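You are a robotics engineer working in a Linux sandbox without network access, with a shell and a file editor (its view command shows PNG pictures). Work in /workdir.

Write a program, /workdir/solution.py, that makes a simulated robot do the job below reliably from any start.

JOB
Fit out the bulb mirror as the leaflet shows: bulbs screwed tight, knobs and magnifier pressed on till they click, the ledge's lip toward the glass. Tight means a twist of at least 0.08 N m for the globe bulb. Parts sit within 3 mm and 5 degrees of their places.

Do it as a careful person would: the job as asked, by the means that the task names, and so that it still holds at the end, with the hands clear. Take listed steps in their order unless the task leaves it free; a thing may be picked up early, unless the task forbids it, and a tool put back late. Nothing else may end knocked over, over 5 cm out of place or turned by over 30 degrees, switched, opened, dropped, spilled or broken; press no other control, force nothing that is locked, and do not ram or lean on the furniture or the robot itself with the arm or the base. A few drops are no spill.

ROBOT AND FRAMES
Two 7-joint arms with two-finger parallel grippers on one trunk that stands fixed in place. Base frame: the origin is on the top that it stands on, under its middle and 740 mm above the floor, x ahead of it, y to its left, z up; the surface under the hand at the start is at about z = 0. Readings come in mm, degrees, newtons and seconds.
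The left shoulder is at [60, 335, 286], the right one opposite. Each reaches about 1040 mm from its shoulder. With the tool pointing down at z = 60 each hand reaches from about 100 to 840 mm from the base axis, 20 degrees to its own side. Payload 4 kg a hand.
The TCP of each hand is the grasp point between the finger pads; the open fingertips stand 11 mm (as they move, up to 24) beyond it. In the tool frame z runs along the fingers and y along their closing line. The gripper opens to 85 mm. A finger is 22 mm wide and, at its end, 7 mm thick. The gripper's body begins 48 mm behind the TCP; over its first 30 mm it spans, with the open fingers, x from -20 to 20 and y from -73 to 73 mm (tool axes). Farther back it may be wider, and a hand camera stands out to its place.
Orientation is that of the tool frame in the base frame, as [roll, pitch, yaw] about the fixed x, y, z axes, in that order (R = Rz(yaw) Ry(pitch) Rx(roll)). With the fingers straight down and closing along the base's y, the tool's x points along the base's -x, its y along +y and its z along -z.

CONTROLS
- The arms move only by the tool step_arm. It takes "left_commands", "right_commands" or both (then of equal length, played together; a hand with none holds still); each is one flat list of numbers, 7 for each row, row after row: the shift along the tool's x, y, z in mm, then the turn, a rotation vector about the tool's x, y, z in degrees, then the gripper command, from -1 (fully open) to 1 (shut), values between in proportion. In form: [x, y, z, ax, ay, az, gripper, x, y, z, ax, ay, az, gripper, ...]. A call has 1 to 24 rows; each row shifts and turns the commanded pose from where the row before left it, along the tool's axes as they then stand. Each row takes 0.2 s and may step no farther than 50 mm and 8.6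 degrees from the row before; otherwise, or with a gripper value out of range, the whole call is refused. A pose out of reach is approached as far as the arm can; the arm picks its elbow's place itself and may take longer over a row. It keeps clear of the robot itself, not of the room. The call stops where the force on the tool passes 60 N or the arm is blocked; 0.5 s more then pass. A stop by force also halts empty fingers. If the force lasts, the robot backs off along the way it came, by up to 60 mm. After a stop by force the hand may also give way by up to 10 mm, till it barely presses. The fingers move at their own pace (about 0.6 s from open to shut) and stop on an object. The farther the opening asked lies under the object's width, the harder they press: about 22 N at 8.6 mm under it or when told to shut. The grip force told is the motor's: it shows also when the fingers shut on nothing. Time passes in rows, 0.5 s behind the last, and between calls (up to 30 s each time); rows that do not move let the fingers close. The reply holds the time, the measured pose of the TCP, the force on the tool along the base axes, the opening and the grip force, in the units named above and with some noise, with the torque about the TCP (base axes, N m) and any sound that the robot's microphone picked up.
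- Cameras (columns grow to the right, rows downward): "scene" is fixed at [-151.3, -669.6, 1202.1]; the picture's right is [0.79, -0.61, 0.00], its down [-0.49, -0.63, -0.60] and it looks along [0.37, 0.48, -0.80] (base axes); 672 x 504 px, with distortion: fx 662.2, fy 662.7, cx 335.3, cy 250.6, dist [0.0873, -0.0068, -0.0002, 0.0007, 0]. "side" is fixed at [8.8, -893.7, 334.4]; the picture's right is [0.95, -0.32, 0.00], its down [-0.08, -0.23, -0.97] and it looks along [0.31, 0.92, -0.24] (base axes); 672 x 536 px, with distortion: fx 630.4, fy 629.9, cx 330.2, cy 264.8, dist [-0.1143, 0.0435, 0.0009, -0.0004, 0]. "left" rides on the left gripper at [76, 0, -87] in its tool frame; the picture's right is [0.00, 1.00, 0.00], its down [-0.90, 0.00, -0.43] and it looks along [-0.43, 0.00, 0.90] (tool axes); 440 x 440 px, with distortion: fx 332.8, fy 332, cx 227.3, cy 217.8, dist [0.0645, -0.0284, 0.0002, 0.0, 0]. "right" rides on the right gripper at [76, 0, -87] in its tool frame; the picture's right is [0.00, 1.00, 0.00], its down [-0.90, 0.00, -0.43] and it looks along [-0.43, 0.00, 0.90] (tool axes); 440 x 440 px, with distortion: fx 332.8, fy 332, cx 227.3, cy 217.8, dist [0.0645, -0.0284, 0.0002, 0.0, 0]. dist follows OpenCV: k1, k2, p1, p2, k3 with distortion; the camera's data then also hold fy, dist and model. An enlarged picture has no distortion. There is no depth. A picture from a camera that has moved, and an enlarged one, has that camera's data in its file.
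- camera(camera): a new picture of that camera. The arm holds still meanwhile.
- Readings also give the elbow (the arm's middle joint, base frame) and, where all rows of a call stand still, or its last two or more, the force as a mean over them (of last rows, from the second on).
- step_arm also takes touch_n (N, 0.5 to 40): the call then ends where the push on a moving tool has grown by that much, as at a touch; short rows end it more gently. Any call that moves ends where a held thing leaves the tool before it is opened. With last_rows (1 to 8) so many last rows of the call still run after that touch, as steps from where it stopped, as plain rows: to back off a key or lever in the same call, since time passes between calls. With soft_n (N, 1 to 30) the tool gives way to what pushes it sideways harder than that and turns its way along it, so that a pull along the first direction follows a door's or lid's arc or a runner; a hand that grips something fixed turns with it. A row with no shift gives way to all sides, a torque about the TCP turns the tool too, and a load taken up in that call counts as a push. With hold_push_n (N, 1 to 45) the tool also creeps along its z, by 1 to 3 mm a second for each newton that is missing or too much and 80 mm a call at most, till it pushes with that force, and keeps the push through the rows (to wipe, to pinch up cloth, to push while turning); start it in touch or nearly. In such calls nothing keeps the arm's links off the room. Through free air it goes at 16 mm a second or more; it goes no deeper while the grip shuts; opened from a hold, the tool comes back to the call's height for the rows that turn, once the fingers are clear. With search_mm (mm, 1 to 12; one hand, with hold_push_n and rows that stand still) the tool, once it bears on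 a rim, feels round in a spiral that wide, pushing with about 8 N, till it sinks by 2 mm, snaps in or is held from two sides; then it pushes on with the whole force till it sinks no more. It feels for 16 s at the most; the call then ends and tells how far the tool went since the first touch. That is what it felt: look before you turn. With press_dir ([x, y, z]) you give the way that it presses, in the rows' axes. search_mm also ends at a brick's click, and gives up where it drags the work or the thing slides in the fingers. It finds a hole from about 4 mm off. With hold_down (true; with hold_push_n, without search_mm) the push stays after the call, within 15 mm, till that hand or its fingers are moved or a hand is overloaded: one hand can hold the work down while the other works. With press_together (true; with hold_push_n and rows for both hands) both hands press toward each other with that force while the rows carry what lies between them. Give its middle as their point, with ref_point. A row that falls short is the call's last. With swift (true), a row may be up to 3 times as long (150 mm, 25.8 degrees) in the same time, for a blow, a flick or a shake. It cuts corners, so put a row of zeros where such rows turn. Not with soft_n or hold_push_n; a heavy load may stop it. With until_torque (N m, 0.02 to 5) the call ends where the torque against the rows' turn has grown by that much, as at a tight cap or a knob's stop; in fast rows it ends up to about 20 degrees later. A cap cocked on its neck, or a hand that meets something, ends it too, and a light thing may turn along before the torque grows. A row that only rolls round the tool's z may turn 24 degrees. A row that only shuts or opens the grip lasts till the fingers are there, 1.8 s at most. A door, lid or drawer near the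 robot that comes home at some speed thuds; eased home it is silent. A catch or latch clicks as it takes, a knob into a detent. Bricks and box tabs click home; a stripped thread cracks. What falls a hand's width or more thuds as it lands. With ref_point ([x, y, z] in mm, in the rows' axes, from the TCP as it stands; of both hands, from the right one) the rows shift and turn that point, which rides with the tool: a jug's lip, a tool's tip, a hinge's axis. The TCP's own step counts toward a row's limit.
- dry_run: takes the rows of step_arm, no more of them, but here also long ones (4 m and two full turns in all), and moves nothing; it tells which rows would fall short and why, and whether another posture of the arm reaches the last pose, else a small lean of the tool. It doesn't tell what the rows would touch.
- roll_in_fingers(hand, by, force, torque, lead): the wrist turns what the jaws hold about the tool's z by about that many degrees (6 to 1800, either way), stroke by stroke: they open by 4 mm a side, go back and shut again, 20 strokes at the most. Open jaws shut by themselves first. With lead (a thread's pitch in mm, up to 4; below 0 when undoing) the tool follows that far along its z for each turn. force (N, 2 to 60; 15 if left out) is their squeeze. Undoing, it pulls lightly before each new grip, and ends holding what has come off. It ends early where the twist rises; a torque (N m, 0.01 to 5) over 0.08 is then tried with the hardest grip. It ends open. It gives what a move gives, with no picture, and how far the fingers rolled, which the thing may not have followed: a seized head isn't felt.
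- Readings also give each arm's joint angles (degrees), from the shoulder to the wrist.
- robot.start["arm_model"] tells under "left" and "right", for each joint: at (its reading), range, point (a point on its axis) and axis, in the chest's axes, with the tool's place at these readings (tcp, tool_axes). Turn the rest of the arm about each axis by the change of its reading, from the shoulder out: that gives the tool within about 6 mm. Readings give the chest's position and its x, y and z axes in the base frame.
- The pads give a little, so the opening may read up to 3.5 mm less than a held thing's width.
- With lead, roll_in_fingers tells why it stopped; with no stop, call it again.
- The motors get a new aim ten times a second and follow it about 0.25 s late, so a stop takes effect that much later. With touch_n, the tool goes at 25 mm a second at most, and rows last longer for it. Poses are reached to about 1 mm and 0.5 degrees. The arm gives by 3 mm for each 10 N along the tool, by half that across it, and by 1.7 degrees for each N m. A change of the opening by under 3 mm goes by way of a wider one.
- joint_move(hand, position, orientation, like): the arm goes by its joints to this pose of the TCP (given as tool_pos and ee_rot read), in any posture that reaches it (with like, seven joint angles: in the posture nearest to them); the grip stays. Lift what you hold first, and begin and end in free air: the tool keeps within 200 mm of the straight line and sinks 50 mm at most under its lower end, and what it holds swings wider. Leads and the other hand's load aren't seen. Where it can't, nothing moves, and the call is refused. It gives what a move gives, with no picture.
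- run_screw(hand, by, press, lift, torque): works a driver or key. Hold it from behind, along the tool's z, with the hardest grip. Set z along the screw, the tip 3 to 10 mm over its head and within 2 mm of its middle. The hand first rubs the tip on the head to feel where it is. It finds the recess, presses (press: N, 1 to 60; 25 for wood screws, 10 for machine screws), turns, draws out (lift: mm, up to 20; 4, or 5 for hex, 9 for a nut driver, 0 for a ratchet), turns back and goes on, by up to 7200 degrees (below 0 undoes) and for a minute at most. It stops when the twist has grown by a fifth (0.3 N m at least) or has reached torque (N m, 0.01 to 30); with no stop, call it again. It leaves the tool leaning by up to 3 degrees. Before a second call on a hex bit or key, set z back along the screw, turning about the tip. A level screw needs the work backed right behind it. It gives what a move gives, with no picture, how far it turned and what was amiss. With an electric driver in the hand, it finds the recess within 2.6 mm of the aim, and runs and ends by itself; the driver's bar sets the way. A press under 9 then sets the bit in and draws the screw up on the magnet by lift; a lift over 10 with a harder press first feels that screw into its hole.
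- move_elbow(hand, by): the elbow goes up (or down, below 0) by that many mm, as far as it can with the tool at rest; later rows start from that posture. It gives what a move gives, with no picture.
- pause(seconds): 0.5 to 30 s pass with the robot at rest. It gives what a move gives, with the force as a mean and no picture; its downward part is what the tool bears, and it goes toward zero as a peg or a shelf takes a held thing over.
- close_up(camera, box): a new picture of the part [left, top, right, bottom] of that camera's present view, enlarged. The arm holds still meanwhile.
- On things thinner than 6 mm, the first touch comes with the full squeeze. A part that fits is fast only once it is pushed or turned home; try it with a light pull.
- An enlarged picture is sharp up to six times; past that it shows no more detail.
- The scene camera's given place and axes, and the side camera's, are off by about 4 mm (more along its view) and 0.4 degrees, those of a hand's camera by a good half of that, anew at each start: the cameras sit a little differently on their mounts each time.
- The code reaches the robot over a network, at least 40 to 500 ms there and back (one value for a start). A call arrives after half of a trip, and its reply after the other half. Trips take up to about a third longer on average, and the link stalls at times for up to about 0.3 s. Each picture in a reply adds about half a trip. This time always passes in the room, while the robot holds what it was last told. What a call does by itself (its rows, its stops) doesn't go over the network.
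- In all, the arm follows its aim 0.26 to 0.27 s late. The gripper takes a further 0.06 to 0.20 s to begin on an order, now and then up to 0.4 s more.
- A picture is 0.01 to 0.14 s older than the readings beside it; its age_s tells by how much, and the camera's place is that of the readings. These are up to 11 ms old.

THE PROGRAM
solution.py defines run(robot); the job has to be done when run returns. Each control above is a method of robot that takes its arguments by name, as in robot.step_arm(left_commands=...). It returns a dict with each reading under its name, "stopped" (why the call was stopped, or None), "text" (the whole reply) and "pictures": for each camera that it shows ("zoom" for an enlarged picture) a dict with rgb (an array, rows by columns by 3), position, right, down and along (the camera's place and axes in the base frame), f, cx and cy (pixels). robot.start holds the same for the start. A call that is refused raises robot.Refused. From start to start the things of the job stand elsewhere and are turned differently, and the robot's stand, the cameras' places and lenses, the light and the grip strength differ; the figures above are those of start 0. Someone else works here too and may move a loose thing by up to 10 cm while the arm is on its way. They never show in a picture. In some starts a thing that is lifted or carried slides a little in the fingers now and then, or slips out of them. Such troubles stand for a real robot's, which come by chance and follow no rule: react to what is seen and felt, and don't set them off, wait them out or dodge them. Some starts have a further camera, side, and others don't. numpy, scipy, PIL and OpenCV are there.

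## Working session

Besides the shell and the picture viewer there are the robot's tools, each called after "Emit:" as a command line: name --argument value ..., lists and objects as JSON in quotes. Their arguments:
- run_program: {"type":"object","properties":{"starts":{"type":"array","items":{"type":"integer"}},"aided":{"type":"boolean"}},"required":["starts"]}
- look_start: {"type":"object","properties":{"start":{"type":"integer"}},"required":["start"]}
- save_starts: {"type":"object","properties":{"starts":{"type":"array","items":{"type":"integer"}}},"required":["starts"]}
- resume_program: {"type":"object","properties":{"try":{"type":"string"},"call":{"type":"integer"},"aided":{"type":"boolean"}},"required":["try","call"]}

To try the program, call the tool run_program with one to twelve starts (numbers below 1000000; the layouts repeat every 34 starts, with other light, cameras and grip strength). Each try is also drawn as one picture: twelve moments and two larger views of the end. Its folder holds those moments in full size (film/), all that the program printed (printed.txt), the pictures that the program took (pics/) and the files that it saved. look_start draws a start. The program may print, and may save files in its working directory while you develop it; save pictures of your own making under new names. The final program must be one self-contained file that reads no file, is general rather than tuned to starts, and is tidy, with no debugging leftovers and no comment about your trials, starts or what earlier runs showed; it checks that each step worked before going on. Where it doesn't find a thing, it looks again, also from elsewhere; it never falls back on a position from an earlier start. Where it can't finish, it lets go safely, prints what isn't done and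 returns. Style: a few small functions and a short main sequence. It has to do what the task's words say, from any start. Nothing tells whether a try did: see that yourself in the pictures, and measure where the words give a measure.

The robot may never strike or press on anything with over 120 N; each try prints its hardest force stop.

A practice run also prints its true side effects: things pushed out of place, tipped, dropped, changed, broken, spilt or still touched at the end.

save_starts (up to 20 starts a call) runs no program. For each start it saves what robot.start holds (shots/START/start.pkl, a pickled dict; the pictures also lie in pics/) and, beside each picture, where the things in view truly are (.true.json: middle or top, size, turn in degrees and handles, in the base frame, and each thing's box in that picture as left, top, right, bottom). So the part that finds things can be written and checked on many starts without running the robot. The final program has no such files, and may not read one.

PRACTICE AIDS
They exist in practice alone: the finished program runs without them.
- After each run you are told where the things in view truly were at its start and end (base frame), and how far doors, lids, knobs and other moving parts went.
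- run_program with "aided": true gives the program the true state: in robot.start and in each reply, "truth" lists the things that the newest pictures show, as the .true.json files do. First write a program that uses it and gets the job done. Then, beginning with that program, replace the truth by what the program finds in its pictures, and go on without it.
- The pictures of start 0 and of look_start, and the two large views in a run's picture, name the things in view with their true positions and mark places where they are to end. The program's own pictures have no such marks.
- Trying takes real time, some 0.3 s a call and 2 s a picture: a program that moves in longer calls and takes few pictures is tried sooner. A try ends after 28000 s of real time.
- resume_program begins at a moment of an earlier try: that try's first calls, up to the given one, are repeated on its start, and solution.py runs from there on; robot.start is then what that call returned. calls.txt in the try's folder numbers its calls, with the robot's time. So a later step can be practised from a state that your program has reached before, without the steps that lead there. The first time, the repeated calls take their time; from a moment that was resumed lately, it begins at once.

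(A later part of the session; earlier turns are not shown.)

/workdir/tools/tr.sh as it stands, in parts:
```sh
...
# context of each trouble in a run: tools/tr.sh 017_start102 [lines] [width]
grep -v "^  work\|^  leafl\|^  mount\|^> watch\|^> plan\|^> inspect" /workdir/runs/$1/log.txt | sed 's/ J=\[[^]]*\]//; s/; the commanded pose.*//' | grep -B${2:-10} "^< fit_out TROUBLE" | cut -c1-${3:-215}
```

Emit:
run_program --starts '[104,109,114,117,118,119,120,121,124,125,127,149]' --aided true

```text
start 104: the program ran to its end; ended at 2173 s after 808 calls; force stops 0; side effects: none; picture: runs/018_start104/film.png
truly, at the start (base frame, mm): bulb mirror frame middle [285.0, 39.0, 28.0], turned 87.0 degrees; phone ledge middle [488.0, -164.0, 13.0], turned -29.0 degrees; globe bulb middle [334.0, 462.0, 41.0], turned -45.0 degrees; globe bulb middle [396.0, 248.0, 41.0], turned 177.0 degrees; globe bulb middle [496.0, 451.0, 41.0], turned 92.0 degrees; globe bulb middle [222.0, 362.0, 41.0], turned 69.0 degrees; globe bulb middle [178.0, 246.0, 35.0], turned -137.0 degrees; globe bulb middle [512.0, 377.0, 41.0], turned 8.0 degrees; dimmer knob middle [487.0, -12.0, 16.0], turned -44.0 degrees; dimmer knob middle [375.0, -342.0, 16.0], turned 2.0 degrees; round magnifier middle [240.0, -302.0, 15.0], turned 82.0 degrees; blue work board middle [363.0, 55.0, 8.0], turned -90.0 degrees; bulb holder middle [363.0, 345.0, 17.0], turned -90.0 degrees; bulb mirror leaflet middle [650.0, 40.0, 133.0], turned -90.0 degrees
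truly, at the end (base frame, mm): bulb mirror frame middle [284.0, 40.0, 28.0], turned 87.0 degrees; phone ledge middle [383.0, 34.0, 47.0], turned 87.0 degrees; globe bulb middle [360.0, 161.0, 59.0], turned -152.0 degrees; globe bulb middle [280.0, 165.0, 58.0], turned 147.0 degrees; globe bulb middle [188.0, -81.0, 57.0], turned 31.0 degrees; globe bulb middle [348.0, -89.0, 59.0], turned 95.0 degrees; globe bulb middle [200.0, 169.0, 58.0], turned -79.0 degrees; globe bulb middle [268.0, -85.0, 58.0], turned -128.0 degrees; dimmer knob middle [384.0, -40.0, 52.0], turned 74.0 degrees; dimmer knob middle [391.0, 109.0, 52.0], turned 139.0 degrees; round magnifier middle [217.0, 98.0, 49.0], turned 91.0 degrees; bulb holder middle [363.0, 345.0, 17.0], turned -90.0 degrees
truly, parts that move: dressing table light button slides from 0 (shut) to 3 (open) mm: -0 at the start, -0 to -0 on the way, -0 at the end
cwd ir/runs/018_start104
[2173] The mirror is fitted out.

start 109: the program ran to its end; ended at 2394 s after 950 calls; force stops 0; side effects: none; picture: runs/018_start109/film.png
truly, at the start (base frame, mm): bulb mirror frame middle [320.0, 16.0, 29.0], turned 160.0 degrees; phone ledge middle [184.0, -225.0, 12.0], turned -4.0 degrees; globe bulb middle [544.0, 320.0, 35.0], turned -178.0 degrees; globe bulb middle [315.0, 431.0, 41.0], turned 48.0 degrees; globe bulb middle [159.0, 267.0, 16.0], turned -106.0 degrees; globe bulb middle [185.0, 357.0, 35.0], turned -105.0 degrees; globe bulb middle [240.0, 431.0, 41.0], turned 35.0 degrees; globe bulb middle [483.0, 442.0, 41.0], turned -47.0 degrees; dimmer knob middle [250.0, -298.0, 16.0], turned -6.0 degrees; dimmer knob middle [489.0, -257.0, 16.0], turned 57.0 degrees; round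 magnifier middle [260.0, -363.0, 15.0], turned 32.0 degrees; bulb holder middle [363.0, 345.0, 17.0], turned -90.0 degrees; bulb mirror leaflet middle [643.0, 55.0, 133.0], turned -90.0 degrees; blue work board middle [363.0, 55.0, 8.0], turned -90.0 degrees
truly, at the end (base frame, mm): bulb mirror frame middle [322.0, 16.0, 29.0], turned 159.0 degrees; phone ledge middle [357.0, 109.0, 47.0], turned 159.0 degrees; globe bulb middle [229.0, 126.0, 59.0], turned -93.0 degrees; globe bulb middle [463.0, 38.0, 59.0], turned -90.0 degrees; globe bulb middle [173.0, -24.0, 59.0], turned -171.0 degrees; globe bulb middle [201.0, 51.0, 59.0], turned -80.0 degrees; globe bulb middle [407.0, -112.0, 59.0], turned 31.0 degrees; globe bulb middle [435.0, -37.0, 59.0], turned -110.0 degrees; dimmer knob middle [428.0, 87.0, 52.0], turned 39.0 degrees; dimmer knob middle [288.0, 140.0, 52.0], turned 109.0 degrees; round magnifier middle [245.0, -30.0, 51.0], turned 34.0 degrees; bulb holder middle [363.0, 345.0, 17.0], turned -90.0 degrees
truly, parts that move: dressing table light button slides from 0 (shut) to 3 (open) mm: -0 at the start, -0 to -0 on the way, -0 at the end; ceiling light button slides from 0 (shut) to 3 (open) mm: -0 at the start, -0 to -0 on the way, -0 at the end
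cwd ir/runs/018_start109
[555] Looking again, as the right hand missed the magnifier.
[2394] The mirror is fitted out.

start 114: the program ran to its end; ended at 2188 s after 830 calls; force stops 0; side effects: none; picture: runs/018_start114/film.png
truly, at the start (base frame, mm): bulb mirror frame middle [358.0, -45.0, 29.0], turned -90.0 degrees; phone ledge middle [178.0, -242.0, 11.0], turned 71.0 degrees; globe bulb middle [179.0, 208.0, 35.0], turned -93.0 degrees; globe bulb middle [245.0, 362.0, 41.0], turned -4.0 degrees; globe bulb middle [488.0, 357.0, 22.0], turned 76.0 degrees; globe bulb middle [315.0, 382.0, 41.0], turned 168.0 degrees; globe bulb middle [518.0, 275.0, 41.0], turned -130.0 degrees; globe bulb middle [241.0, 270.0, 41.0], turned 44.0 degrees; dimmer knob middle [196.0, -14.0, 16.0], turned -60.0 degrees; dimmer knob middle [166.0, -365.0, 10.0], turned -95.0 degrees; round magnifier middle [515.0, -337.0, 15.0], turned 143.0 degrees; bulb mirror leaflet middle [643.0, -45.0, 133.0], turned -90.0 degrees; blue work board middle [363.0, -45.0, 8.0], turned -90.0 degrees; bulb holder middle [363.0, 245.0, 17.0], turned -90.0 degrees
truly, at the end (base frame, mm): bulb mirror frame middle [358.0, -45.0, 29.0], turned -90.0 degrees; phone ledge middle [259.0, -45.0, 47.0], turned -90.0 degrees; globe bulb middle [288.0, -170.0, 59.0], turned 163.0 degrees; globe bulb middle [368.0, 80.0, 59.0], turned 43.0 degrees; globe bulb middle [448.0, -171.0, 59.0], turned 99.0 degrees; globe bulb middle [288.0, 80.0, 59.0], turned 124.0 degrees; globe bulb middle [368.0, -170.0, 59.0], turned -173.0 degrees; globe bulb middle [448.0, 79.0, 59.0], turned -14.0 degrees; dimmer knob middle [254.0, -120.0, 52.0], turned 29.0 degrees; dimmer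 knob middle [254.0, 30.0, 52.0], turned -138.0 degrees; round magnifier middle [428.0, -101.0, 51.0], turned 141.0 degrees; bulb holder middle [363.0, 245.0, 17.0], turned -90.0 degrees
truly, parts that move: dressing table light button slides from 0 (shut) to 3 (open) mm: -0 at the start, -0 to -0 on the way, -0 at the end; ceiling light button slides from 0 (shut) to 3 (open) mm: -0 at the start, -0 to -0 on the way, -0 at the end
cwd ir/runs/018_start114
[2188] The mirror is fitted out.

start 117: the program ran to its end; ended at 2429 s after 856 calls; force stops 0; side effects: none; picture: runs/018_start117/film.png
truly, at the start (base frame, mm): bulb mirror frame middle [324.0, -1.0, 29.0], turned -15.0 degrees; phone ledge middle [294.0, -421.0, 13.0], turned -2.0 degrees; globe bulb middle [286.0, 288.0, 45.0], turned -90.0 degrees; globe bulb middle [276.0, 385.0, 41.0], turned 137.0 degrees; globe bulb middle [386.0, 380.0, 41.0], turned -103.0 degrees; globe bulb middle [201.0, 290.0, 41.0], turned -124.0 degrees; globe bulb middle [529.0, 258.0, 41.0], turned 64.0 degrees; globe bulb middle [438.0, 211.0, 45.0], turned -90.0 degrees; dimmer knob middle [607.0, -406.0, 10.0], turned -149.0 degrees; dimmer knob middle [455.0, -283.0, 16.0], turned 63.0 degrees; round magnifier middle [353.0, -287.0, 15.0], turned -81.0 degrees; bulb holder middle [362.0, 250.0, 17.0], turned -90.0 degrees; bulb mirror leaflet middle [650.0, -73.0, 133.0], turned -89.0 degrees; blue work board middle [360.0, -40.0, 8.0], turned -90.0 degrees; dressing table light button middle [738.0, -480.0, 363.0], slid to -0.0 (shut 0.0, open 3.0)
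truly, at the end (base frame, mm): bulb mirror frame middle [325.0, -1.0, 29.0], turned -15.0 degrees; phone ledge middle [299.0, -97.0, 47.0], turned -15.0 degrees; globe bulb middle [427.0, -101.0, 59.0], turned -121.0 degrees; globe bulb middle [448.0, -24.0, 59.0], turned 3.0 degrees; globe bulb middle [206.0, 41.0, 59.0], turned 123.0 degrees; globe bulb middle [186.0, -36.0, 59.0], turned -92.0 degrees; globe bulb middle [227.0, 118.0, 59.0], turned -84.0 degrees; globe bulb middle [469.0, 53.0, 59.0], turned -88.0 degrees; dimmer knob middle [370.0, -121.0, 52.0], turned -163.0 degrees; dimmer knob middle [225.0, -82.0, 52.0], turned 108.0 degrees; round magnifier middle [396.0, 52.0, 51.0], turned -143.0 degrees; bulb holder middle [362.0, 250.0, 17.0], turned -90.0 degrees
truly, parts that move: dressing table light button slides from 0 (shut) to 3 (open) mm: -0 at the start, -0 to -0 on the way, -0 at the end; ceiling light button slides from 0 (shut) to 3 (open) mm: -0 at the start, -0 to -0 on the way, -0 at the end
cwd ir/runs/018_start117
[467] Looking again, as no knob is to be seen that a hand can take.
[2429] The mirror is fitted out.

start 118: the program ran to its end; ended at 2395 s after 866 calls; force stops 0; side effects: none; picture: runs/018_start118/film.png
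truly, at the start (base frame, mm): bulb mirror frame middle [299.0, -12.0, 28.0], turned -174.0 degrees; phone ledge middle [519.0, -371.0, 13.0], turned -95.0 degrees; globe bulb middle [221.0, 347.0, 41.0], turned 155.0 degrees; globe bulb middle [481.0, 276.0, 41.0], turned 3.0 degrees; globe bulb middle [423.0, 359.0, 41.0], turned -41.0 degrees; globe bulb middle [494.0, 362.0, 41.0], turned 22.0 degrees; globe bulb middle [531.0, 213.0, 41.0], turned -138.0 degrees; globe bulb middle [198.0, 252.0, 41.0], turned -131.0 degrees; dimmer knob middle [157.0, -197.0, 10.0], turned 156.0 degrees; dimmer knob middle [164.0, -399.0, 10.0], turned 36.0 degrees; round magnifier middle [263.0, -371.0, 15.0], turned 81.0 degrees; bulb holder middle [363.0, 245.0, 17.0], turned -90.0 degrees; bulb mirror leaflet middle [643.0, -45.0, 133.0], turned -90.0 degrees; blue work board middle [363.0, -45.0, 8.0], turned -90.0 degrees
truly, at the end (base frame, mm): bulb mirror frame middle [300.0, -12.0, 28.0], turned -174.0 degrees; phone ledge middle [290.0, 87.0, 46.0], turned -174.0 degrees; globe bulb middle [417.0, 70.0, 59.0], turned 176.0 degrees; globe bulb middle [433.0, -89.0, 60.0], turned -141.0 degrees; globe bulb middle [425.0, -9.0, 60.0], turned -94.0 degrees; globe bulb middle [184.0, -114.0, 57.0], turned 17.0 degrees; globe bulb middle [168.0, 46.0, 57.0], turned 154.0 degrees; globe bulb middle [176.0, -34.0, 57.0], turned -155.0 degrees; dimmer knob middle [214.0, 84.0, 50.0], turned -170.0 degrees; dimmer knob middle [364.0, 99.0, 52.0], turned -10.0 degrees; round magnifier middle [251.0, -87.0, 50.0], turned 116.0 degrees; bulb holder middle [363.0, 245.0, 17.0], turned -90.0 degrees
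cwd ir/runs/018_start118
[904] Looking again, as the left hand missed the bulb.
[2395] The mirror is fitted out.

start 119: the program ran to its end; ended at 2649 s after 891 calls; force stops 0; side effects: none; picture: runs/018_start119/film.png
truly, at the start (base frame, mm): bulb mirror frame middle [358.0, -95.0, 29.0], turned -90.0 degrees; phone ledge middle [247.0, -487.0, 13.0], turned -10.0 degrees; globe bulb middle [308.0, 294.0, 41.0], turned -164.0 degrees; globe bulb middle [182.0, 71.0, 35.0], turned 92.0 degrees; globe bulb middle [545.0, 203.0, 35.0], turned -106.0 degrees; globe bulb middle [397.0, 301.0, 41.0], turned 16.0 degrees; globe bulb middle [178.0, -25.0, 35.0], turned 177.0 degrees; globe bulb middle [239.0, 218.0, 41.0], turned -63.0 degrees; dimmer knob middle [187.0, -76.0, 14.0], turned -19.0 degrees; dimmer knob middle [215.0, -412.0, 16.0], turned -23.0 degrees; round magnifier middle [400.0, -487.0, 15.0], turned -74.0 degrees; bulb holder middle [363.0, 195.0, 17.0], turned -90.0 degrees; bulb mirror leaflet middle [650.0, -79.0, 133.0], turned -89.0 degrees; blue work board middle [363.0, -95.0, 8.0], turned -90.0 degrees
truly, at the end (base frame, mm): bulb mirror frame middle [358.0, -94.0, 29.0], turned -90.0 degrees; phone ledge middle [259.0, -94.0, 47.0], turned -90.0 degrees; globe bulb middle [288.0, -219.0, 59.0], turned -42.0 degrees; globe bulb middle [448.0, 31.0, 59.0], turned -9.0 degrees; globe bulb middle [288.0, 31.0, 59.0], turned 61.0 degrees; globe bulb middle [448.0, -219.0, 59.0], turned -180.0 degrees; globe bulb middle [368.0, -219.0, 59.0], turned -123.0 degrees; dimmer knob middle [254.0, -169.0, 52.0], turned 57.0 degrees; dimmer knob middle [254.0, -19.0, 52.0], turned 145.0 degrees; round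 magnifier middle [428.0, -149.0, 51.0], turned -30.0 degrees; bulb holder middle [363.0, 195.0, 17.0], turned -90.0 degrees
cwd ir/runs/018_start119
[518] Looking again, as the right hand did not arrive: stopped in row 8 (right hand): the force on the tool changed by as much as was asked; the commanded pose now lies on the row's line, as far along as the tool got.
[2649] The mirror is fitted out.

start 120: the program ran to its end; ended at 2365 s after 943 calls; force stops 0; side effects: none; picture: runs/018_start120/film.png
truly, at the start (base frame, mm): bulb mirror frame middle [358.0, -45.0, 29.0], turned -90.0 degrees; phone ledge middle [334.0, -406.0, 13.0], turned 146.0 degrees; globe bulb middle [229.0, 181.0, 41.0], turned -23.0 degrees; globe bulb middle [195.0, 289.0, 41.0], turned -169.0 degrees; globe bulb middle [272.0, 346.0, 41.0], turned -97.0 degrees; globe bulb middle [173.0, 86.0, 35.0], turned 130.0 degrees; globe bulb middle [365.0, 354.0, 41.0], turned 38.0 degrees; globe bulb middle [485.0, 342.0, 41.0], turned 156.0 degrees; dimmer knob middle [171.0, -91.0, 10.0], turned -64.0 degrees; dimmer knob middle [410.0, -314.0, 16.0], turned 49.0 degrees; round magnifier middle [438.0, -440.0, 15.0], turned 146.0 degrees; blue work board middle [363.0, -45.0, 8.0], turned -90.0 degrees; bulb mirror leaflet middle [645.0, -39.0, 133.0], turned -89.0 degrees; bulb holder middle [363.0, 245.0, 17.0], turned -90.0 degrees
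truly, at the end (base frame, mm): bulb mirror frame middle [358.0, -45.0, 29.0], turned -90.0 degrees; phone ledge middle [258.0, -46.0, 47.0], turned -91.0 degrees; globe bulb middle [368.0, -170.0, 59.0], turned -127.0 degrees; globe bulb middle [288.0, -171.0, 59.0], turned 162.0 degrees; globe bulb middle [288.0, 79.0, 59.0], turned -124.0 degrees; globe bulb middle [448.0, -170.0, 59.0], turned 36.0 degrees; globe bulb middle [368.0, 80.0, 59.0], turned 113.0 degrees; globe bulb middle [448.0, 80.0, 59.0], turned 125.0 degrees; dimmer knob middle [254.0, -121.0, 52.0], turned -69.0 degrees; dimmer knob middle [254.0, 29.0, 52.0], turned 18.0 degrees; round magnifier middle [428.0, -100.0, 51.0], turned -134.0 degrees; bulb holder middle [363.0, 245.0, 17.0], turned -90.0 degrees
cwd ir/runs/018_start120
[377] Looking again, as no hand can get there.
[2365] The mirror is fitted out.

start 121: the program ran to its end; ended at 2079 s after 799 calls; force stops 0; side effects: none; picture: runs/018_start121/film.png
truly, at the start (base frame, mm): bulb mirror frame middle [381.0, -45.0, 29.0], turned -94.0 degrees; phone ledge middle [338.0, -316.0, 13.0], turned -46.0 degrees; globe bulb middle [276.0, 350.0, 21.0], turned 55.0 degrees; globe bulb middle [349.0, 346.0, 41.0], turned 47.0 degrees; globe bulb middle [503.0, 177.0, 41.0], turned -160.0 degrees; globe bulb middle [478.0, 373.0, 41.0], turned 60.0 degrees; globe bulb middle [183.0, 31.0, 35.0], turned -61.0 degrees; globe bulb middle [200.0, 270.0, 41.0], turned -59.0 degrees; dimmer knob middle [429.0, -244.0, 16.0], turned 93.0 degrees; dimmer knob middle [282.0, -469.0, 16.0], turned -35.0 degrees; round magnifier middle [206.0, -373.0, 15.0], turned -12.0 degrees; bulb holder middle [363.0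, 245.0, 17.0], turned -90.0 degrees; bulb mirror leaflet middle [643.0, -45.0, 133.0], turned -90.0 degrees; blue work board middle [363.0, -45.0, 8.0], turned -90.0 degrees
truly, at the end (base frame, mm): bulb mirror frame middle [381.0, -45.0, 29.0], turned -94.0 degrees; phone ledge middle [282.0, -39.0, 47.0], turned -94.0 degrees; globe bulb middle [303.0, -166.0, 59.0], turned -128.0 degrees; globe bulb middle [319.0, 84.0, 59.0], turned 62.0 degrees; globe bulb middle [479.0, 74.0, 59.0], turned -134.0 degrees; globe bulb middle [399.0, 79.0, 59.0], turned 133.0 degrees; globe bulb middle [463.0, -176.0, 59.0], turned -94.0 degrees; globe bulb middle [383.0, -171.0, 59.0], turned -16.0 degrees; dimmer knob middle [272.0, -114.0, 52.0], turned 88.0 degrees; dimmer knob middle [282.0, 36.0, 52.0], turned 130.0 degrees; round magnifier middle [447.0, -105.0, 51.0], turned -1.0 degrees; bulb holder middle [363.0, 245.0, 17.0], turned -90.0 degrees
cwd ir/runs/018_start121
[2079] The mirror is fitted out.

start 124: the program ran to its end; ended at 2290 s after 836 calls; force stops 0; side effects: none; picture: runs/018_start124/film.png
truly, at the start (base frame, mm): bulb mirror frame middle [322.0, -12.0, 29.0], turned 88.0 degrees; phone ledge middle [503.0, -274.0, 11.0], turned 118.0 degrees; globe bulb middle [326.0, 204.0, 41.0], turned -87.0 degrees; globe bulb middle [494.0, 278.0, 18.0], turned 19.0 degrees; globe bulb middle [467.0, 315.0, 41.0], turned 153.0 degrees; globe bulb middle [351.0, 412.0, 41.0], turned -57.0 degrees; globe bulb middle [458.0, 399.0, 41.0], turned -77.0 degrees; globe bulb middle [187.0, 317.0, 41.0], turned -13.0 degrees; dimmer knob middle [241.0, -393.0, 16.0], turned 18.0 degrees; dimmer knob middle [181.0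, -290.0, 16.0], turned 173.0 degrees; round magnifier middle [336.0, -353.0, 15.0], turned 159.0 degrees; bulb mirror leaflet middle [596.0, -3.0, 133.0], turned -90.0 degrees; bulb holder middle [313.0, 295.0, 17.0], turned -90.0 degrees; dressing table light button middle [688.0, -430.0, 363.0], slid to -0.0 (shut 0.0, open 3.0); blue work board middle [313.0, 5.0, 8.0], turned -90.0 degrees; ceiling light button middle [688.0, -490.0, 363.0], slid to -0.0 (shut 0.0, open 3.0)
truly, at the end (base frame, mm): bulb mirror frame middle [322.0, -12.0, 29.0], turned 88.0 degrees; phone ledge middle [422.0, -15.0, 47.0], turned 88.0 degrees; globe bulb middle [316.0, 113.0, 59.0], turned 169.0 degrees; globe bulb middle [236.0, 116.0, 59.0], turned 49.0 degrees; globe bulb middle [228.0, -134.0, 59.0], turned -42.0 degrees; globe bulb middle [308.0, -136.0, 59.0], turned -27.0 degrees; globe bulb middle [388.0, -139.0, 59.0], turned -18.0 degrees; globe bulb middle [396.0, 111.0, 59.0], turned 62.0 degrees; dimmer knob middle [423.0, -90.0, 52.0], turned 148.0 degrees; dimmer knob middle [428.0, 60.0, 52.0], turned 86.0 degrees; round magnifier middle [254.0, 45.0, 51.0], turned -23.0 degrees; bulb holder middle [313.0, 295.0, 17.0], turned -90.0 degrees; ceiling light button middle [688.0, -490.0, 363.0], slid to -0.0 (shut 0.0, open 3.0); dressing table light button middle [688.0, -430.0, 363.0], slid to -0.0 (shut 0.0, open 3.0)
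truly, parts that move: dressing table light button slides from 0 (shut) to 3 (open) mm: -0 at the start, -0 to -0 on the way, -0 at the end; ceiling light button slides from 0 (shut) to 3 (open) mm: -0 at the start, -0 to -0 on the way, -0 at the end
cwd ir/runs/018_start124
[2290] The mirror is fitted out.

start 125: the program ran to its end; ended at 2185 s after 796 calls; force stops 0; side effects: none; picture: runs/018_start125/film.png
truly, at the start (base frame, mm): bulb mirror frame middle [292.0, -53.0, 28.0], turned 180.0 degrees; phone ledge middle [427.0, -445.0, 13.0], turned 138.0 degrees; globe bulb middle [495.0, 65.0, 41.0], turned -45.0 degrees; globe bulb middle [438.0, 382.0, 41.0], turned -112.0 degrees; globe bulb middle [303.0, 344.0, 41.0], turned -83.0 degrees; globe bulb middle [247.0, 149.0, 41.0], turned 122.0 degrees; globe bulb middle [178.0, 173.0, 35.0], turned -69.0 degrees; globe bulb middle [503.0, 180.0, 41.0], turned -40.0 degrees; dimmer knob middle [514.0, -284.0, 16.0], turned 92.0 degrees; dimmer knob middle [206.0, -372.0, 16.0], turned -164.0 degrees; round magnifier middle [388.0, -312.0, 15.0], turned -73.0 degrees; bulb mirror leaflet middle [645.0, -20.0, 133.0], turned -90.0 degrees; blue work board middle [363.0, -45.0, 8.0], turned -90.0 degrees; bulb holder middle [363.0, 245.0, 17.0], turned -90.0 degrees; dressing table light button middle [738.0, -480.0, 363.0], slid to -0.0 (shut 0.0, open 3.0)
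truly, at the end (base frame, mm): bulb mirror frame middle [292.0, -53.0, 28.0], turned 180.0 degrees; phone ledge middle [292.0, 47.0, 46.0], turned 180.0 degrees; globe bulb middle [167.0, 18.0, 57.0], turned -46.0 degrees; globe bulb middle [416.0, -143.0, 59.0], turned 129.0 degrees; globe bulb middle [416.0, -63.0, 59.0], turned -52.0 degrees; globe bulb middle [166.0, -62.0, 57.0], turned -115.0 degrees; globe bulb middle [166.0, -142.0, 57.0], turned -68.0 degrees; globe bulb middle [417.0, 17.0, 59.0], turned -53.0 degrees; dimmer knob middle [367.0, 51.0, 52.0], turned -176.0 degrees; dimmer knob middle [217.0, 52.0, 50.0], turned 141.0 degrees; round magnifier middle [236.0, -122.0, 49.0], turned 2.0 degrees; bulb holder middle [363.0, 245.0, 17.0], turned -90.0 degrees
truly, parts that move: dressing table light button slides from 0 (shut) to 3 (open) mm: -0 at the start, -0 to -0 on the way, -0 at the end
cwd ir/runs/018_start125
[2185] The mirror is fitted out.

start 127: the program ran to its end; ended at 2569 s after 931 calls; force stops 0; side effects: none; picture: runs/018_start127/film.png
truly, at the start (base frame, mm): bulb mirror frame middle [292.0, 88.0, 29.0], turned -94.0 degrees; phone ledge middle [198.0, -189.0, 13.0], turned 89.0 degrees; globe bulb middle [199.0, 379.0, 41.0], turned -13.0 degrees; globe bulb middle [199.0, 465.0, 41.0], turned -179.0 degrees; globe bulb middle [475.0, 308.0, 41.0], turned -168.0 degrees; globe bulb middle [489.0, 228.0, 41.0], turned 4.0 degrees; globe bulb middle [369.0, 476.0, 41.0], turned 169.0 degrees; globe bulb middle [450.0, 488.0, 41.0], turned 174.0 degrees; dimmer knob middle [517.0, -61.0, 16.0], turned 99.0 degrees; dimmer knob middle [308.0, -255.0, 16.0], turned 86.0 degrees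; round magnifier middle [451.0, -281.0, 15.0], turned 158.0 degrees; bulb holder middle [363.0, 395.0, 17.0], turned -90.0 degrees; blue work board middle [363.0, 105.0, 8.0], turned -90.0 degrees; bulb mirror leaflet middle [643.0, 105.0, 133.0], turned -90.0 degrees
truly, at the end (base frame, mm): bulb mirror frame middle [292.0, 89.0, 29.0], turned -94.0 degrees; phone ledge middle [193.0, 96.0, 47.0], turned -94.0 degrees; globe bulb middle [390.0, 208.0, 60.0], turned -46.0 degrees; globe bulb middle [374.0, -42.0, 59.0], turned -166.0 degrees; globe bulb middle [231.0, 218.0, 59.0], turned -111.0 degrees; globe bulb middle [310.0, 213.0, 60.0], turned -12.0 degrees; globe bulb middle [214.0, -31.0, 59.0], turned -43.0 degrees; globe bulb middle [294.0, -36.0, 59.0], turned 20.0 degrees; dimmer knob middle [193.0, 171.0, 52.0], turned -1.0 degrees; dimmer knob middle [184.0, 21.0, 52.0], turned 139.0 degrees; round magnifier middle [359.0, 30.0, 51.0], turned -175.0 degrees; bulb holder middle [363.0, 395.0, 17.0], turned -90.0 degrees
truly, parts that move: dressing table light button slides from 0 (shut) to 3 (open) mm: -0 at the start, -0 to -0 on the way, -0 at the end; ceiling light button slides from 0 (shut) to 3 (open) mm: -0 at the start, -0 to -0 on the way, -0 at the end
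cwd ir/runs/018_start127
[476] Looking again, as the right hand did not arrive: out of reach.
[2569] The mirror is fitted out.

start 149: the program ran to its end; ended at 4282 s after 1480 calls; force stops 0; side effects: none; picture: runs/018_start149/film.png
truly, at the start (base frame, mm): bulb mirror frame middle [358.0, 5.0, 29.0], turned -90.0 degrees; phone ledge middle [413.0, -211.0, 13.0], turned -54.0 degrees; globe bulb middle [425.0, 203.0, 41.0], turned 78.0 degrees; globe bulb middle [434.0, 423.0, 41.0], turned -77.0 degrees; globe bulb middle [533.0, 271.0, 29.0], turned -153.0 degrees; globe bulb middle [264.0, 427.0, 41.0], turned 25.0 degrees; globe bulb middle [540.0, 229.0, 19.0], turned -43.0 degrees; globe bulb middle [178.0, 271.0, 35.0], turned 163.0 degrees; dimmer knob middle [385.0, -365.0, 16.0], turned 139.0 degrees; dimmer knob middle [197.0, -152.0, 16.0], turned 170.0 degrees; round magnifier middle [541.0, -343.0, 14.0], turned -130.0 degrees; bulb holder middle [363.0, 295.0, 17.0], turned -90.0 degrees; bulb mirror leaflet middle [643.0, 5.0, 133.0], turned -90.0 degrees; blue work board middle [363.0, 5.0, 8.0], turned -90.0 degrees
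truly, at the end (base frame, mm): bulb mirror frame middle [358.0, 4.0, 29.0], turned -90.0 degrees; phone ledge middle [258.0, 4.0, 47.0], turned -90.0 degrees; globe bulb middle [447.0, 129.0, 59.0], turned 28.0 degrees; globe bulb middle [287.0, 129.0, 59.0], turned -104.0 degrees; globe bulb middle [536.0, 242.0, 18.0], turned 113.0 degrees; globe bulb middle [367.0, 129.0, 59.0], turned 26.0 degrees; globe bulb middle [288.0, -120.0, 77.0], turned 1.0 degrees; globe bulb middle [368.0, -121.0, 59.0], turned 150.0 degrees; dimmer knob middle [253.0, 79.0, 52.0], turned 128.0 degrees; dimmer knob middle [254.0, -71.0, 52.0], turned -143.0 degrees; round magnifier middle [428.0, -51.0, 51.0], turned -130.0 degrees; bulb holder middle [363.0, 295.0, 17.0], turned -90.0 degrees
truly, parts that move: dressing table light button slides from 0 (shut) to 3 (open) mm: -0 at the start, -0 to -0 on the way, -0 at the end; ceiling light button slides from 0 (shut) to 3 (open) mm: -0 at the start, -0 to -0 on the way, -0 at the end
cwd ir/runs/018_start149
[1894] Looking again, as bulb 5 did not get tight: None.
[2289] Looking again, as bulb 5 did not get tight: None.
[2684] Looking again, as bulb 5 did not get tight: None.
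[3081] Looking again, as bulb 5 did not get tight: None.
[3479] Looking again, as bulb 5 did not get tight: None.
[3875] Looking again, as bulb 5 did not get tight: None.
[4271] Looking again, as bulb 5 did not get tight: None.
[4282] Not done: bulb 5, bulb 6.
```

```bash
cd /workdir; awk '/fit_out t=.*bulb 5/{n++} n==1' runs/018_start149/log.txt | grep -v "^  work\|^  leafl\|^  mount" | sed 's/ J=\[[^]]*\]//; s/; the commanded pose.*//' | cut -c1-235 | sed -n '1,90p'
```

```text
> fit_out t=1576 #607 bulb 5
> inspect t=1576 #607 [531.5,217.1,25.1]z[0.41,-0.91,-0.03]
    #608 1577.6 l step_1  p=[290.2,530.1,300.0] r=[179.8,0.0,35.1] F=[0.5,0.1,0.0] M=[0.0,-0.03,-0.02] w=85.1 
    #610 1582.7 r step_18  p=[292.7,-529.7,300.3] r=[-179.6,0.0,-35.1] F=[-0.2,0.3,0.3] M=[-0.02,-0.01,0.02] w=84.8 
    #612 1587.6 l step_18  p=[530.8,277.0,180.0] r=[-179.7,14.7,89.9] F=[-0.5,-0.5,0.7] M=[0.01,0.03,-0.01] w=85.1 
    #613 1587.6 l close  p=[530.8,277.0,180.0] r=[-179.7,14.7,89.9] F=[-0.5,-0.5,0.7] M=[0.01,0.03,-0.01] w=85.1 
    #615 1594.3 l step_24  p=[498.9,221.8,182.0] r=[-176.9,-2.9,-48.2] F=[0.6,-0.4,0.3] M=[0.0,0.04,0.03] w=85.1 
    #616 1598.6 l step_18  p=[480.0,189.0,182.8] r=[-179.9,15.2,-150.0] F=[0.1,0.2,-0.6] M=[-0.03,0.01,0.02] w=85.1 
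    #617 1598.6 l close  p=[480.0,189.0,182.8] r=[-179.9,15.2,-150.0] F=[0.1,0.2,-0.6] M=[-0.03,0.01,0.02] w=85.1 
  fit[measure] ag=0.57 d=[0.0,0.0,0.0,-0.7,1.0,0.6] bulb [531.1,216.5,26.0]z[0.29,0.84,-0.46] T117.2 true [540.0, 229.0, 19.0] yaw -43.0 T66 err [-13.6,-25.9,14.3]
< inspect cpu 3.8 bulb [531.1,216.5,26.0]z[0.29,0.84,-0.46] T117.2 true [540.0, 229.0, 19.0] yaw -43.0 T66 err [-13.6,-25.9,14.3]
> plan t=1599 #617 
< plan cpu 14.7 ['l 11.2 w40 lean24 rel116 hand', 'l 11.2 w40 lean24 rel116 hand']
> pick_up t=1599 #617 
    #619 1620.1 l step_19  p=[525.4,216.0,111.7] r=[-161.6,-15.0,-67.9] F=[0.4,0.8,-0.3] M=[0.0,-0.02,-0.01] w=85.1 
    #620 1620.1 l close  p=[525.4,216.0,111.7] r=[-161.6,-15.0,-67.9] F=[0.4,0.8,-0.3] M=[0.0,-0.02,-0.01] w=85.1 
  fit[pick_up] ag=0.47 d=[-0.4,-0.1,-0.3,-0.1,-0.4,-0.1] bulb [530.7,216.5,26.3]z[0.28,0.84,-0.46] T117.2 true [540.0, 229.0, 19.0] yaw -43.0 T66 err [-13.8,-26.0,14.6]
    #621 1621.7 l step_1  p=[525.1,216.0,111.8] r=[-161.6,-14.9,-68.0] F=[-0.1,-0.3,0.4] M=[0.01,0.03,-0.01] w=56.2 
    #622 1622.7 l step_2  p=[526.9,217.3,77.4] r=[-161.6,-14.9,-68.0] F=[0.2,0.4,-0.3] M=[0.02,0.0,0.01] w=56.2 
    #623 1625.0 l step_8 {'touch_n': 4} p=[530.0,219.2,40.1] r=[-161.5,-15.0,-67.7] F=[-0.1,0.1,-0.9] M=[0.0,-0.01,0.0] w=56.2 
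    #624 1625.9 l step_1  p=[527.4,217.9,37.9] r=[-161.4,-15.0,-67.7] F=[-0.6,-1.2,-0.8] M=[-0.01,0.02,0.02] w=56.2 
    #625 1627.5 l step_1  p=[529.6,216.7,42.6] r=[-160.5,-15.0,-68.3] F=[-0.3,-0.9,5.6] M=[0.19,-0.14,-0.01] w=41.2 
    #626 1629.4 l step_6  p=[530.8,217.4,109.1] r=[-161.3,-15.0,-68.0] F=[-0.1,-0.7,0.5] M=[0.01,0.06,-0.02] w=39.0 
> hand_over t=1629 #626 
    #627 1630.7 r step_1  p=[293.1,-529.5,300.1] r=[-179.7,0.1,-35.0] F=[-0.3,0.9,-0.2] M=[0.02,-0.01,-0.01] w=55.8 
    #629 1637.1 l step_24  p=[446.7,53.2,196.8] r=[164.3,41.7,64.1] F=[0.6,-0.1,0.0] M=[0.0,-0.03,0.03] w=39.0 
    #630 1640.0 l step_11  p=[419.7,13.5,207.2] r=[-124.6,30.3,147.9] F=[0.3,-0.1,-0.4] M=[-0.01,-0.02,-0.01] w=39.0 
    #632 1645.0 r step_18  p=[442.8,-118.7,267.6] r=[-126.6,32.5,-9.4] F=[-0.2,0.3,0.3] M=[0.0,0.04,0.01] w=55.8 
    #633 1645.0 l close  p=[419.9,13.7,207.4] r=[-124.6,30.4,147.9] F=[0.6,1.0,-1.0] M=[-0.02,0.01,0.01] w=39.0 
    #634 1645.0 r close  p=[442.8,-118.7,267.6] r=[-126.6,32.5,-9.4] F=[-0.2,0.3,0.3] M=[0.0,0.04,0.01] w=55.8 
  fit[refit_load] ag=0.63 d=[1.3,-0.3,1.1,-1.9,3.6,-2.1] bulb [419.4,-2.2,200.8]z[0.13,-0.88,0.45] T63.4 true [420.0, -17.0, 208.0] yaw -163.0 T115 err [-2.7,28.9,-14.4]
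    #635 1646.6 r step_2  p=[426.7,-48.2,222.0] r=[-122.2,34.2,-10.9] F=[0.5,0.2,0.4] M=[0.01,0.01,0.0] w=55.8 
    #636 1649.1 r step_9 {'touch_n': 5} p=[420.7,-11.7,207.2] r=[-122.8,34.0,-11.3] F=[0.1,-0.5,0.9] M=[-0.04,-0.02,-0.01] w=55.8 
    #637 1650.0 r step_1  p=[419.9,-10.2,205.0] r=[-122.8,34.1,-11.3] F=[-0.3,-0.3,0.1] M=[-0.01,0.01,-0.01] w=55.8 
    #638 1651.6 r step_1  p=[420.2,-10.5,205.1] r=[-122.8,34.0,-11.0] F=[1.0,0.8,0.2] M=[-0.01,-0.07,0.11] w=39.2 
    #639 1652.7 l step_1  p=[419.7,13.5,207.0] r=[-124.6,30.3,148.3] F=[-0.9,0.8,-0.4] M=[-0.02,-0.02,0.01] w=55.1 
    #640 1654.7 l step_6  p=[443.5,124.2,271.4] r=[-124.7,30.3,148.3] F=[-0.7,0.1,-0.6] M=[-0.01,-0.01,0.05] w=55.1 
> place t=1655 #640 
    #642 1661.0 l step_23  p=[289.7,531.4,297.3] r=[179.9,0.2,34.8] F=[0.0,-0.2,0.2] M=[-0.04,0.01,-0.03] w=55.1 
    #644 1666.0 r step_19  p=[286.8,-121.6,134.4] r=[179.9,0.2,30.2] F=[-0.2,0.1,0.4] M=[0.0,-0.03,-0.03] w=39.2 
> watch t=1666 #644 
    #645 1667.5 l step_1  p=[290.2,531.1,297.2] r=[179.9,0.3,34.8] F=[0.9,0.1,-0.1] M=[0.02,0.02,-0.01] w=85.1 
    #647 1674.2 l step_24  p=[377.1,188.6,304.9] r=[-167.6,12.1,-104.8] F=[0.1,0.2,0.5] M=[-0.01,0.01,0.01] w=85.1 
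    #648 1678.2 l step_17  p=[156.7,-47.2,304.4] r=[179.8,30.2,150.1] F=[0.8,-1.0,-0.2] M=[-0.04,-0.01,-0.04] w=85.1 
    #649 1678.2 r close  p=[286.9,-121.5,134.9] r=[180.0,0.2,30.1] F=[0.2,0.0,0.2] M=[0.01,0.0,0.0] w=39.2 
    #650 1678.2 l close  p=[156.7,-47.2,304.4] r=[179.8,30.2,150.1] F=[0.8,-1.0,-0.2] M=[-0.04,-0.01,-0.04] w=85.1 
  fit[refit_load] ag=0.38 d=[0.3,-0.4,-0.8,-4.2,-3.0,-0.0] bulb [286.9,-121.5,124.8]z[0.08,0.05,1.00] T5.3 true [287.0, -123.0, 142.0] yaw -82.0 T175 err [-1.3,0.7,-33.1]
  fit[refit_frame] ag=0.74 d=[0.3,0.3,-0.5,0.0,0.1,-0.3] frame [362.6,3.6,39.8]z[0.00,-0.00,1.00] T0.1 true [357.0, 5.0, 29.0] yaw -90.0 T0 err [0.6,-1.3,-0.2]
> insert t=1678 #650 [286.3,-121.7,85.1]z[0.07,0.05,-1.00]
    #651 1680.0 r step_2  p=[287.6,-121.6,106.4] r=[-179.6,-5.2,30.0] F=[0.1,1.7,0.0] M=[0.01,0.0,0.0] w=39.2 
    #652 1680.8 r step_1  p=[286.5,-121.3,107.3] r=[-179.7,-5.2,30.1] F=[-0.3,0.1,-0.1] M=[0.01,0.01,0.01] w=39.2 
    #653 1682.9 r step_6 {'touch_n': 4} p=[284.8,-122.9,91.2] r=[-179.3,-5.3,30.0] F=[-0.4,0.6,-0.1] M=[0.0,-0.02,0.01] w=39.2 
    #654 1684.7 r step_6 {'hold_push_n': 10} p=[285.8,-122.5,71.0] r=[-179.3,-5.4,30.0] F=[-0.3,0.1,-0.6] M=[0.02,0.0,0.02] w=39.2 
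< insert cpu 0.0 in=True off=[-0.5,-0.8,-14.1]
    #655 1686.0 r step_1  p=[285.7,-122.6,71.0] r=[-179.3,-5.4,30.0] F=[0.6,0.4,-0.8] M=[0.0,-0.01,0.02] w=55.5 
    #656 1687.5 r step_4  p=[285.3,-122.8,120.1] r=[-179.3,-5.4,30.0] F=[0.8,-0.2,-0.6] M=[-0.03,-0.01,0.02] w=55.5 
> screw t=1688 #656 
    #658 1694.2 l step_24  p=[392.5,310.0,303.1] r=[-169.2,4.9,-62.5] F=[0.5,0.2,-0.1] M=[-0.02,0.02,-0.02] w=85.1 
    #659 1698.3 l step_17  p=[289.2,528.8,299.2] r=[-179.8,-0.2,35.3] F=[0.2,0.5,0.4] M=[0.02,0.02,0.03] w=85.1 
    #661 1701.9 r step_11  p=[287.5,-120.7,147.2] r=[-179.8,0.1,60.0] F=[0.2,-0.4,-0.6] M=[-0.02,0.03,-0.02] w=55.5 
    #662 1703.3 r step_1  p=[286.8,-120.3,146.5] r=[-179.8,0.1,59.9] F=[0.4,0.3,0.7] M=[0.01,-0.01,0.01] w=58.3 
    #663 1706.4 r step_12 {'touch_n': 5} p=[288.7,-121.3,87.9] r=[-179.8,0.1,60.0] F=[0.1,0.7,0.7] M=[-0.02,0.02,-0.02] w=58.3 
    #664 1707.3 r step_1  p=[286.4,-121.3,86.7] r=[179.9,-0.6,59.4] F=[-0.3,-0.2,-0.2] M=[-0.02,-0.01,0.01] w=58.3 
    #665 1714.9 r roll_ {'by': 90} p=[286.4,-121.2,87.7] r=[-179.5,-0.2,-30.4] F=[0.2,-0.8,-0.4] M=[-0.02,0.02,0.03] w=55.9 ['fingers rolled: 90.0','strokes: 2']
    #666 1718.2 r step_13  p=[287.9,-120.8,87.1] r=[-180.0,-0.1,59.7] F=[0.8,0.4,-0.4] M=[0.02,-0.01,0.01] w=58.1 
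    #667 1725.8 r roll_ {'by': 90} p=[288.2,-120.1,86.7] r=[-179.9,0.2,-30.2] F=[-0.7,-0.7,-0.2] M=[0.01,-0.04,-0.01] w=55.2 ['fingers rolled: 90.0','strokes: 2']
    #668 1728.9 r step_12  p=[287.8,-122.0,86.1] r=[179.6,0.1,59.7] F=[0.4,0.1,0.0] M=[0.03,0.02,0.0] w=58.3 
    #669 1729.8 r step_1  p=[288.0,-121.0,87.1] r=[-179.7,-0.1,59.6] F=[0.7,0.7,0.2] M=[0.01,0.0,0.01] w=58.3 
    #670 1737.5 r roll_ {'by': 90} p=[287.9,-120.4,86.9] r=[-179.7,0.3,-30.3] F=[0.5,-0.8,0.9] M=[0.0,-0.03,0.01] w=56.4 ['fingers rolled: 90.0','strokes: 2']
    #671 1740.8 r step_13  p=[286.4,-121.3,86.4] r=[179.9,0.1,59.9] F=[-0.1,0.3,-0.1] M=[0.03,-0.01,0.01] w=58.8 
    #672 1748.5 r roll_ {'by': 90} p=[285.9,-120.9,87.0] r=[179.7,0.2,-30.1] F=[0.5,0.0,0.7] M=[0.01,0.03,0.0] w=57.0 ['fingers rolled: 90.0','strokes: 2']
    #673 1751.5 r step_12  p=[287.2,-121.3,87.3] r=[-180.0,-0.2,59.7] F=[-0.5,0.8,0.0] M=[0.0,0.01,-0.02] w=58.2 
    #674 1759.2 r roll_ {'by': 90} p=[286.7,-121.1,87.7] r=[-179.8,-0.1,-30.3] F=[-0.2,0.8,-0.1] M=[-0.02,-0.04,0.01] w=56.1 ['fingers rolled: 90.0','strokes: 2']
    #675 1762.5 r step_13  p=[287.1,-120.8,86.5] r=[-179.9,-0.2,59.8] F=[-0.6,-0.1,-0.3] M=[0.04,0.0,0.0] w=57.9 
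    #676 1770.1 r roll_ {'by': 90} p=[287.0,-120.2,86.4] r=[-179.7,0.2,-30.3] F=[0.0,-0.1,0.3] M=[-0.04,0.01,-0.01] w=57.1 ['fingers rolled: 90.0','strokes: 2']
    #677 1773.4 r step_13  p=[287.7,-120.9,86.7] r=[-180.0,-0.1,60.0] F=[-0.5,-0.8,0.3] M=[0.01,0.03,0.0] w=58.0 
    #678 1781.1 r roll_ {'by': 90} p=[286.7,-121.0,86.2] r=[-179.7,0.1,-30.0] F=[-0.3,0.4,-0.6] M=[0.04,0.03,-0.03] w=56.7 ['fingers rolled: 90.0','strokes: 2']
    #679 1784.1 r step_12  p=[286.9,-120.9,85.9] r=[-179.9,0.4,59.7] F=[0.1,0.1,-0.6] M=[0.02,-0.01,0.01] w=57.7 
    #680 1791.8 r roll_ {'by': 90} p=[286.7,-121.0,86.6] r=[179.9,0.4,-30.3] F=[-1.0,-0.4,0.4] M=[-0.01,-0.02,0.0] w=57.1 ['fingers rolled: 90.0','strokes: 2']
    #681 1795.1 r step_13  p=[285.9,-121.2,86.7] r=[179.8,0.1,59.7] F=[-0.5,0.5,-0.4] M=[0.03,-0.01,0.0] w=58.1 
    #682 1796.0 r step_1  p=[287.7,-121.6,86.5] r=[-180.0,-0.3,59.6] F=[-0.9,0.6,0.1] M=[-0.01,-0.02,0.01] w=58.1 
    #683 1803.7 r roll_ {'by': 90} p=[287.5,-120.8,86.2] r=[-179.8,0.0,-30.0] F=[0.1,-0.5,-0.1] M=[-0.03,0.01,0.02] w=55.7 ['fingers rolled: 90.0','strokes: 2']
    #684 1806.7 r step_12  p=[287.2,-120.5,87.3] r=[-179.8,-0.2,59.5] F=[0.4,-0.3,0.6] M=[-0.03,0.0,-0.03] w=58.1 
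    #685 1814.4 r roll_ {'by': 90} p=[287.4,-120.4,87.1] r=[-179.9,0.3,-30.4] F=[-0.2,-0.4,-0.3] M=[0.03,-0.03,-0.01] w=56.8 ['fingers rolled: 90.0','strokes: 2']
    #686 1817.7 r step_13  p=[287.9,-121.8,86.0] r=[179.8,0.1,60.0] F=[-0.3,0.0,-0.6] M=[-0.01,-0.02,0.02] w=57.9 
    #687 1825.7 r roll_ {'by': 90} p=[288.3,-120.9,85.9] r=[-179.7,0.1,-30.0] F=[-0.6,-0.3,0.5] M=[0.03,-0.04,0.03] w=57.3 ['fingers rolled: 90.0','strokes: 2']
    #688 1828.7 r step_12  p=[286.7,-121.7,87.2] r=[-179.8,0.1,59.5] F=[0.2,0.4,0.1] M=[0.04,-0.01,0.01] w=58.4 
    #689 1836.7 r roll_ {'by': 90} p=[287.5,-121.7,88.1] r=[179.7,0.0,-30.5] F=[1.3,-0.5,0.2] M=[-0.04,-0.01,0.03] w=57.2 ['fingers rolled: 90.0','strokes: 2']
    #690 1840.0 r step_13  p=[287.3,-121.5,86.8] r=[180.0,-0.2,60.0] F=[-0.1,-0.3,-0.7] M=[-0.01,0.01,0.02] w=58.3 
    #691 1847.8 r roll_ {'by': 90} p=[286.4,-120.7,86.9] r=[-179.5,-0.1,-30.1] F=[0.4,-0.2,0.0] M=[-0.03,-0.05,-0.01] w=56.7 ['fingers rolled: 90.0','strokes: 2']
```

```bash
cd /workdir && grep "fit.check" runs/018_start119/log.txt | cut -c1-200; python3 -c "
import cv2
a=cv2.imread('runs/018_start119/film.png'); cv2.imwrite('v/a.png',a[600:,:640])"
```

```text
  fit[check] ag=0.60 d=[0.5,1.0,-0.3,-0.0,-0.7,0.1] ledge [254.6,-95.0,47.3]z[0.00,0.01,1.00] T0.7 true [259.0, -95.0, 47.0] yaw -90.0 T0 err [0.1,0.0,0.3]
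  fit[check] ag=0.79 d=[0.2,-0.4,-0.0,-0.6,0.1,-0.7] knob [253.4,-19.6,51.8]z[0.01,-0.00,1.00] T0.6 true [254.0, -20.0, 52.0] yaw 145.0 T0 err [-0.6,0.4,-0.2]
  fit[check] ag=0.79 d=[0.3,0.1,0.2,-0.8,-0.6,-0.4] knob [253.5,-169.3,51.7]z[0.01,0.01,1.00] T1.0 true [254.0, -170.0, 52.0] yaw 57.0 T0 err [-0.5,0.7,-0.3]
  fit[check] ag=0.92 d=[0.2,-0.1,0.7,0.4,0.2,0.6] magnifier [427.7,-149.3,51.6]z[-0.01,-0.00,1.00] T0.5 true [428.0, -150.0, 51.0] yaw -30.0 T0 err [-0.3,0.7,0.6]
  fit[check] ag=0.70 d=[0.1,0.4,0.0,0.0,-0.0,0.0] bulb [368.1,31.0,75.5]z[-0.00,0.00,1.00] T0.0 true [368.0, 30.0, 59.0] yaw 161.0 T0 err [0.1,0.9,0.5]
  fit[check] ag=0.72 d=[-0.2,0.1,-0.2,-0.0,0.1,0.0] bulb [288.0,31.3,75.5]z[0.00,-0.00,1.00] T0.1 true [288.0, 31.0, 59.0] yaw 61.0 T0 err [0.0,0.3,0.5]
  fit[check] ag=0.70 d=[0.3,0.2,0.6,0.1,0.0,-0.0] bulb [448.1,31.1,75.9]z[-0.00,-0.00,1.00] T0.1 true [448.0, 31.0, 59.0] yaw -9.0 T0 err [0.1,0.2,0.9]
  fit[check] ag=0.77 d=[0.3,0.3,0.2,-0.0,-0.0,0.0] bulb [367.6,-218.9,75.7]z[-0.00,0.00,1.00] T0.1 true [368.0, -219.0, 59.0] yaw -123.0 T0 err [-0.3,0.1,0.7]
  fit[check] ag=0.77 d=[-0.2,-0.7,0.7,-0.0,-0.0,-0.0] bulb [287.4,-218.5,75.6]z[0.00,0.00,1.00] T0.1 true [288.0, -219.0, 59.0] yaw -42.0 T0 err [-0.6,0.5,0.6]
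  fit[check] ag=0.73 d=[0.4,-0.2,0.3,-0.0,-0.1,0.0] bulb [447.2,-218.9,75.9]z[-0.00,0.00,1.00] T0.2 true [448.0, -219.0, 59.0] yaw -180.0 T0 err [-0.7,0.1,0.9]
```

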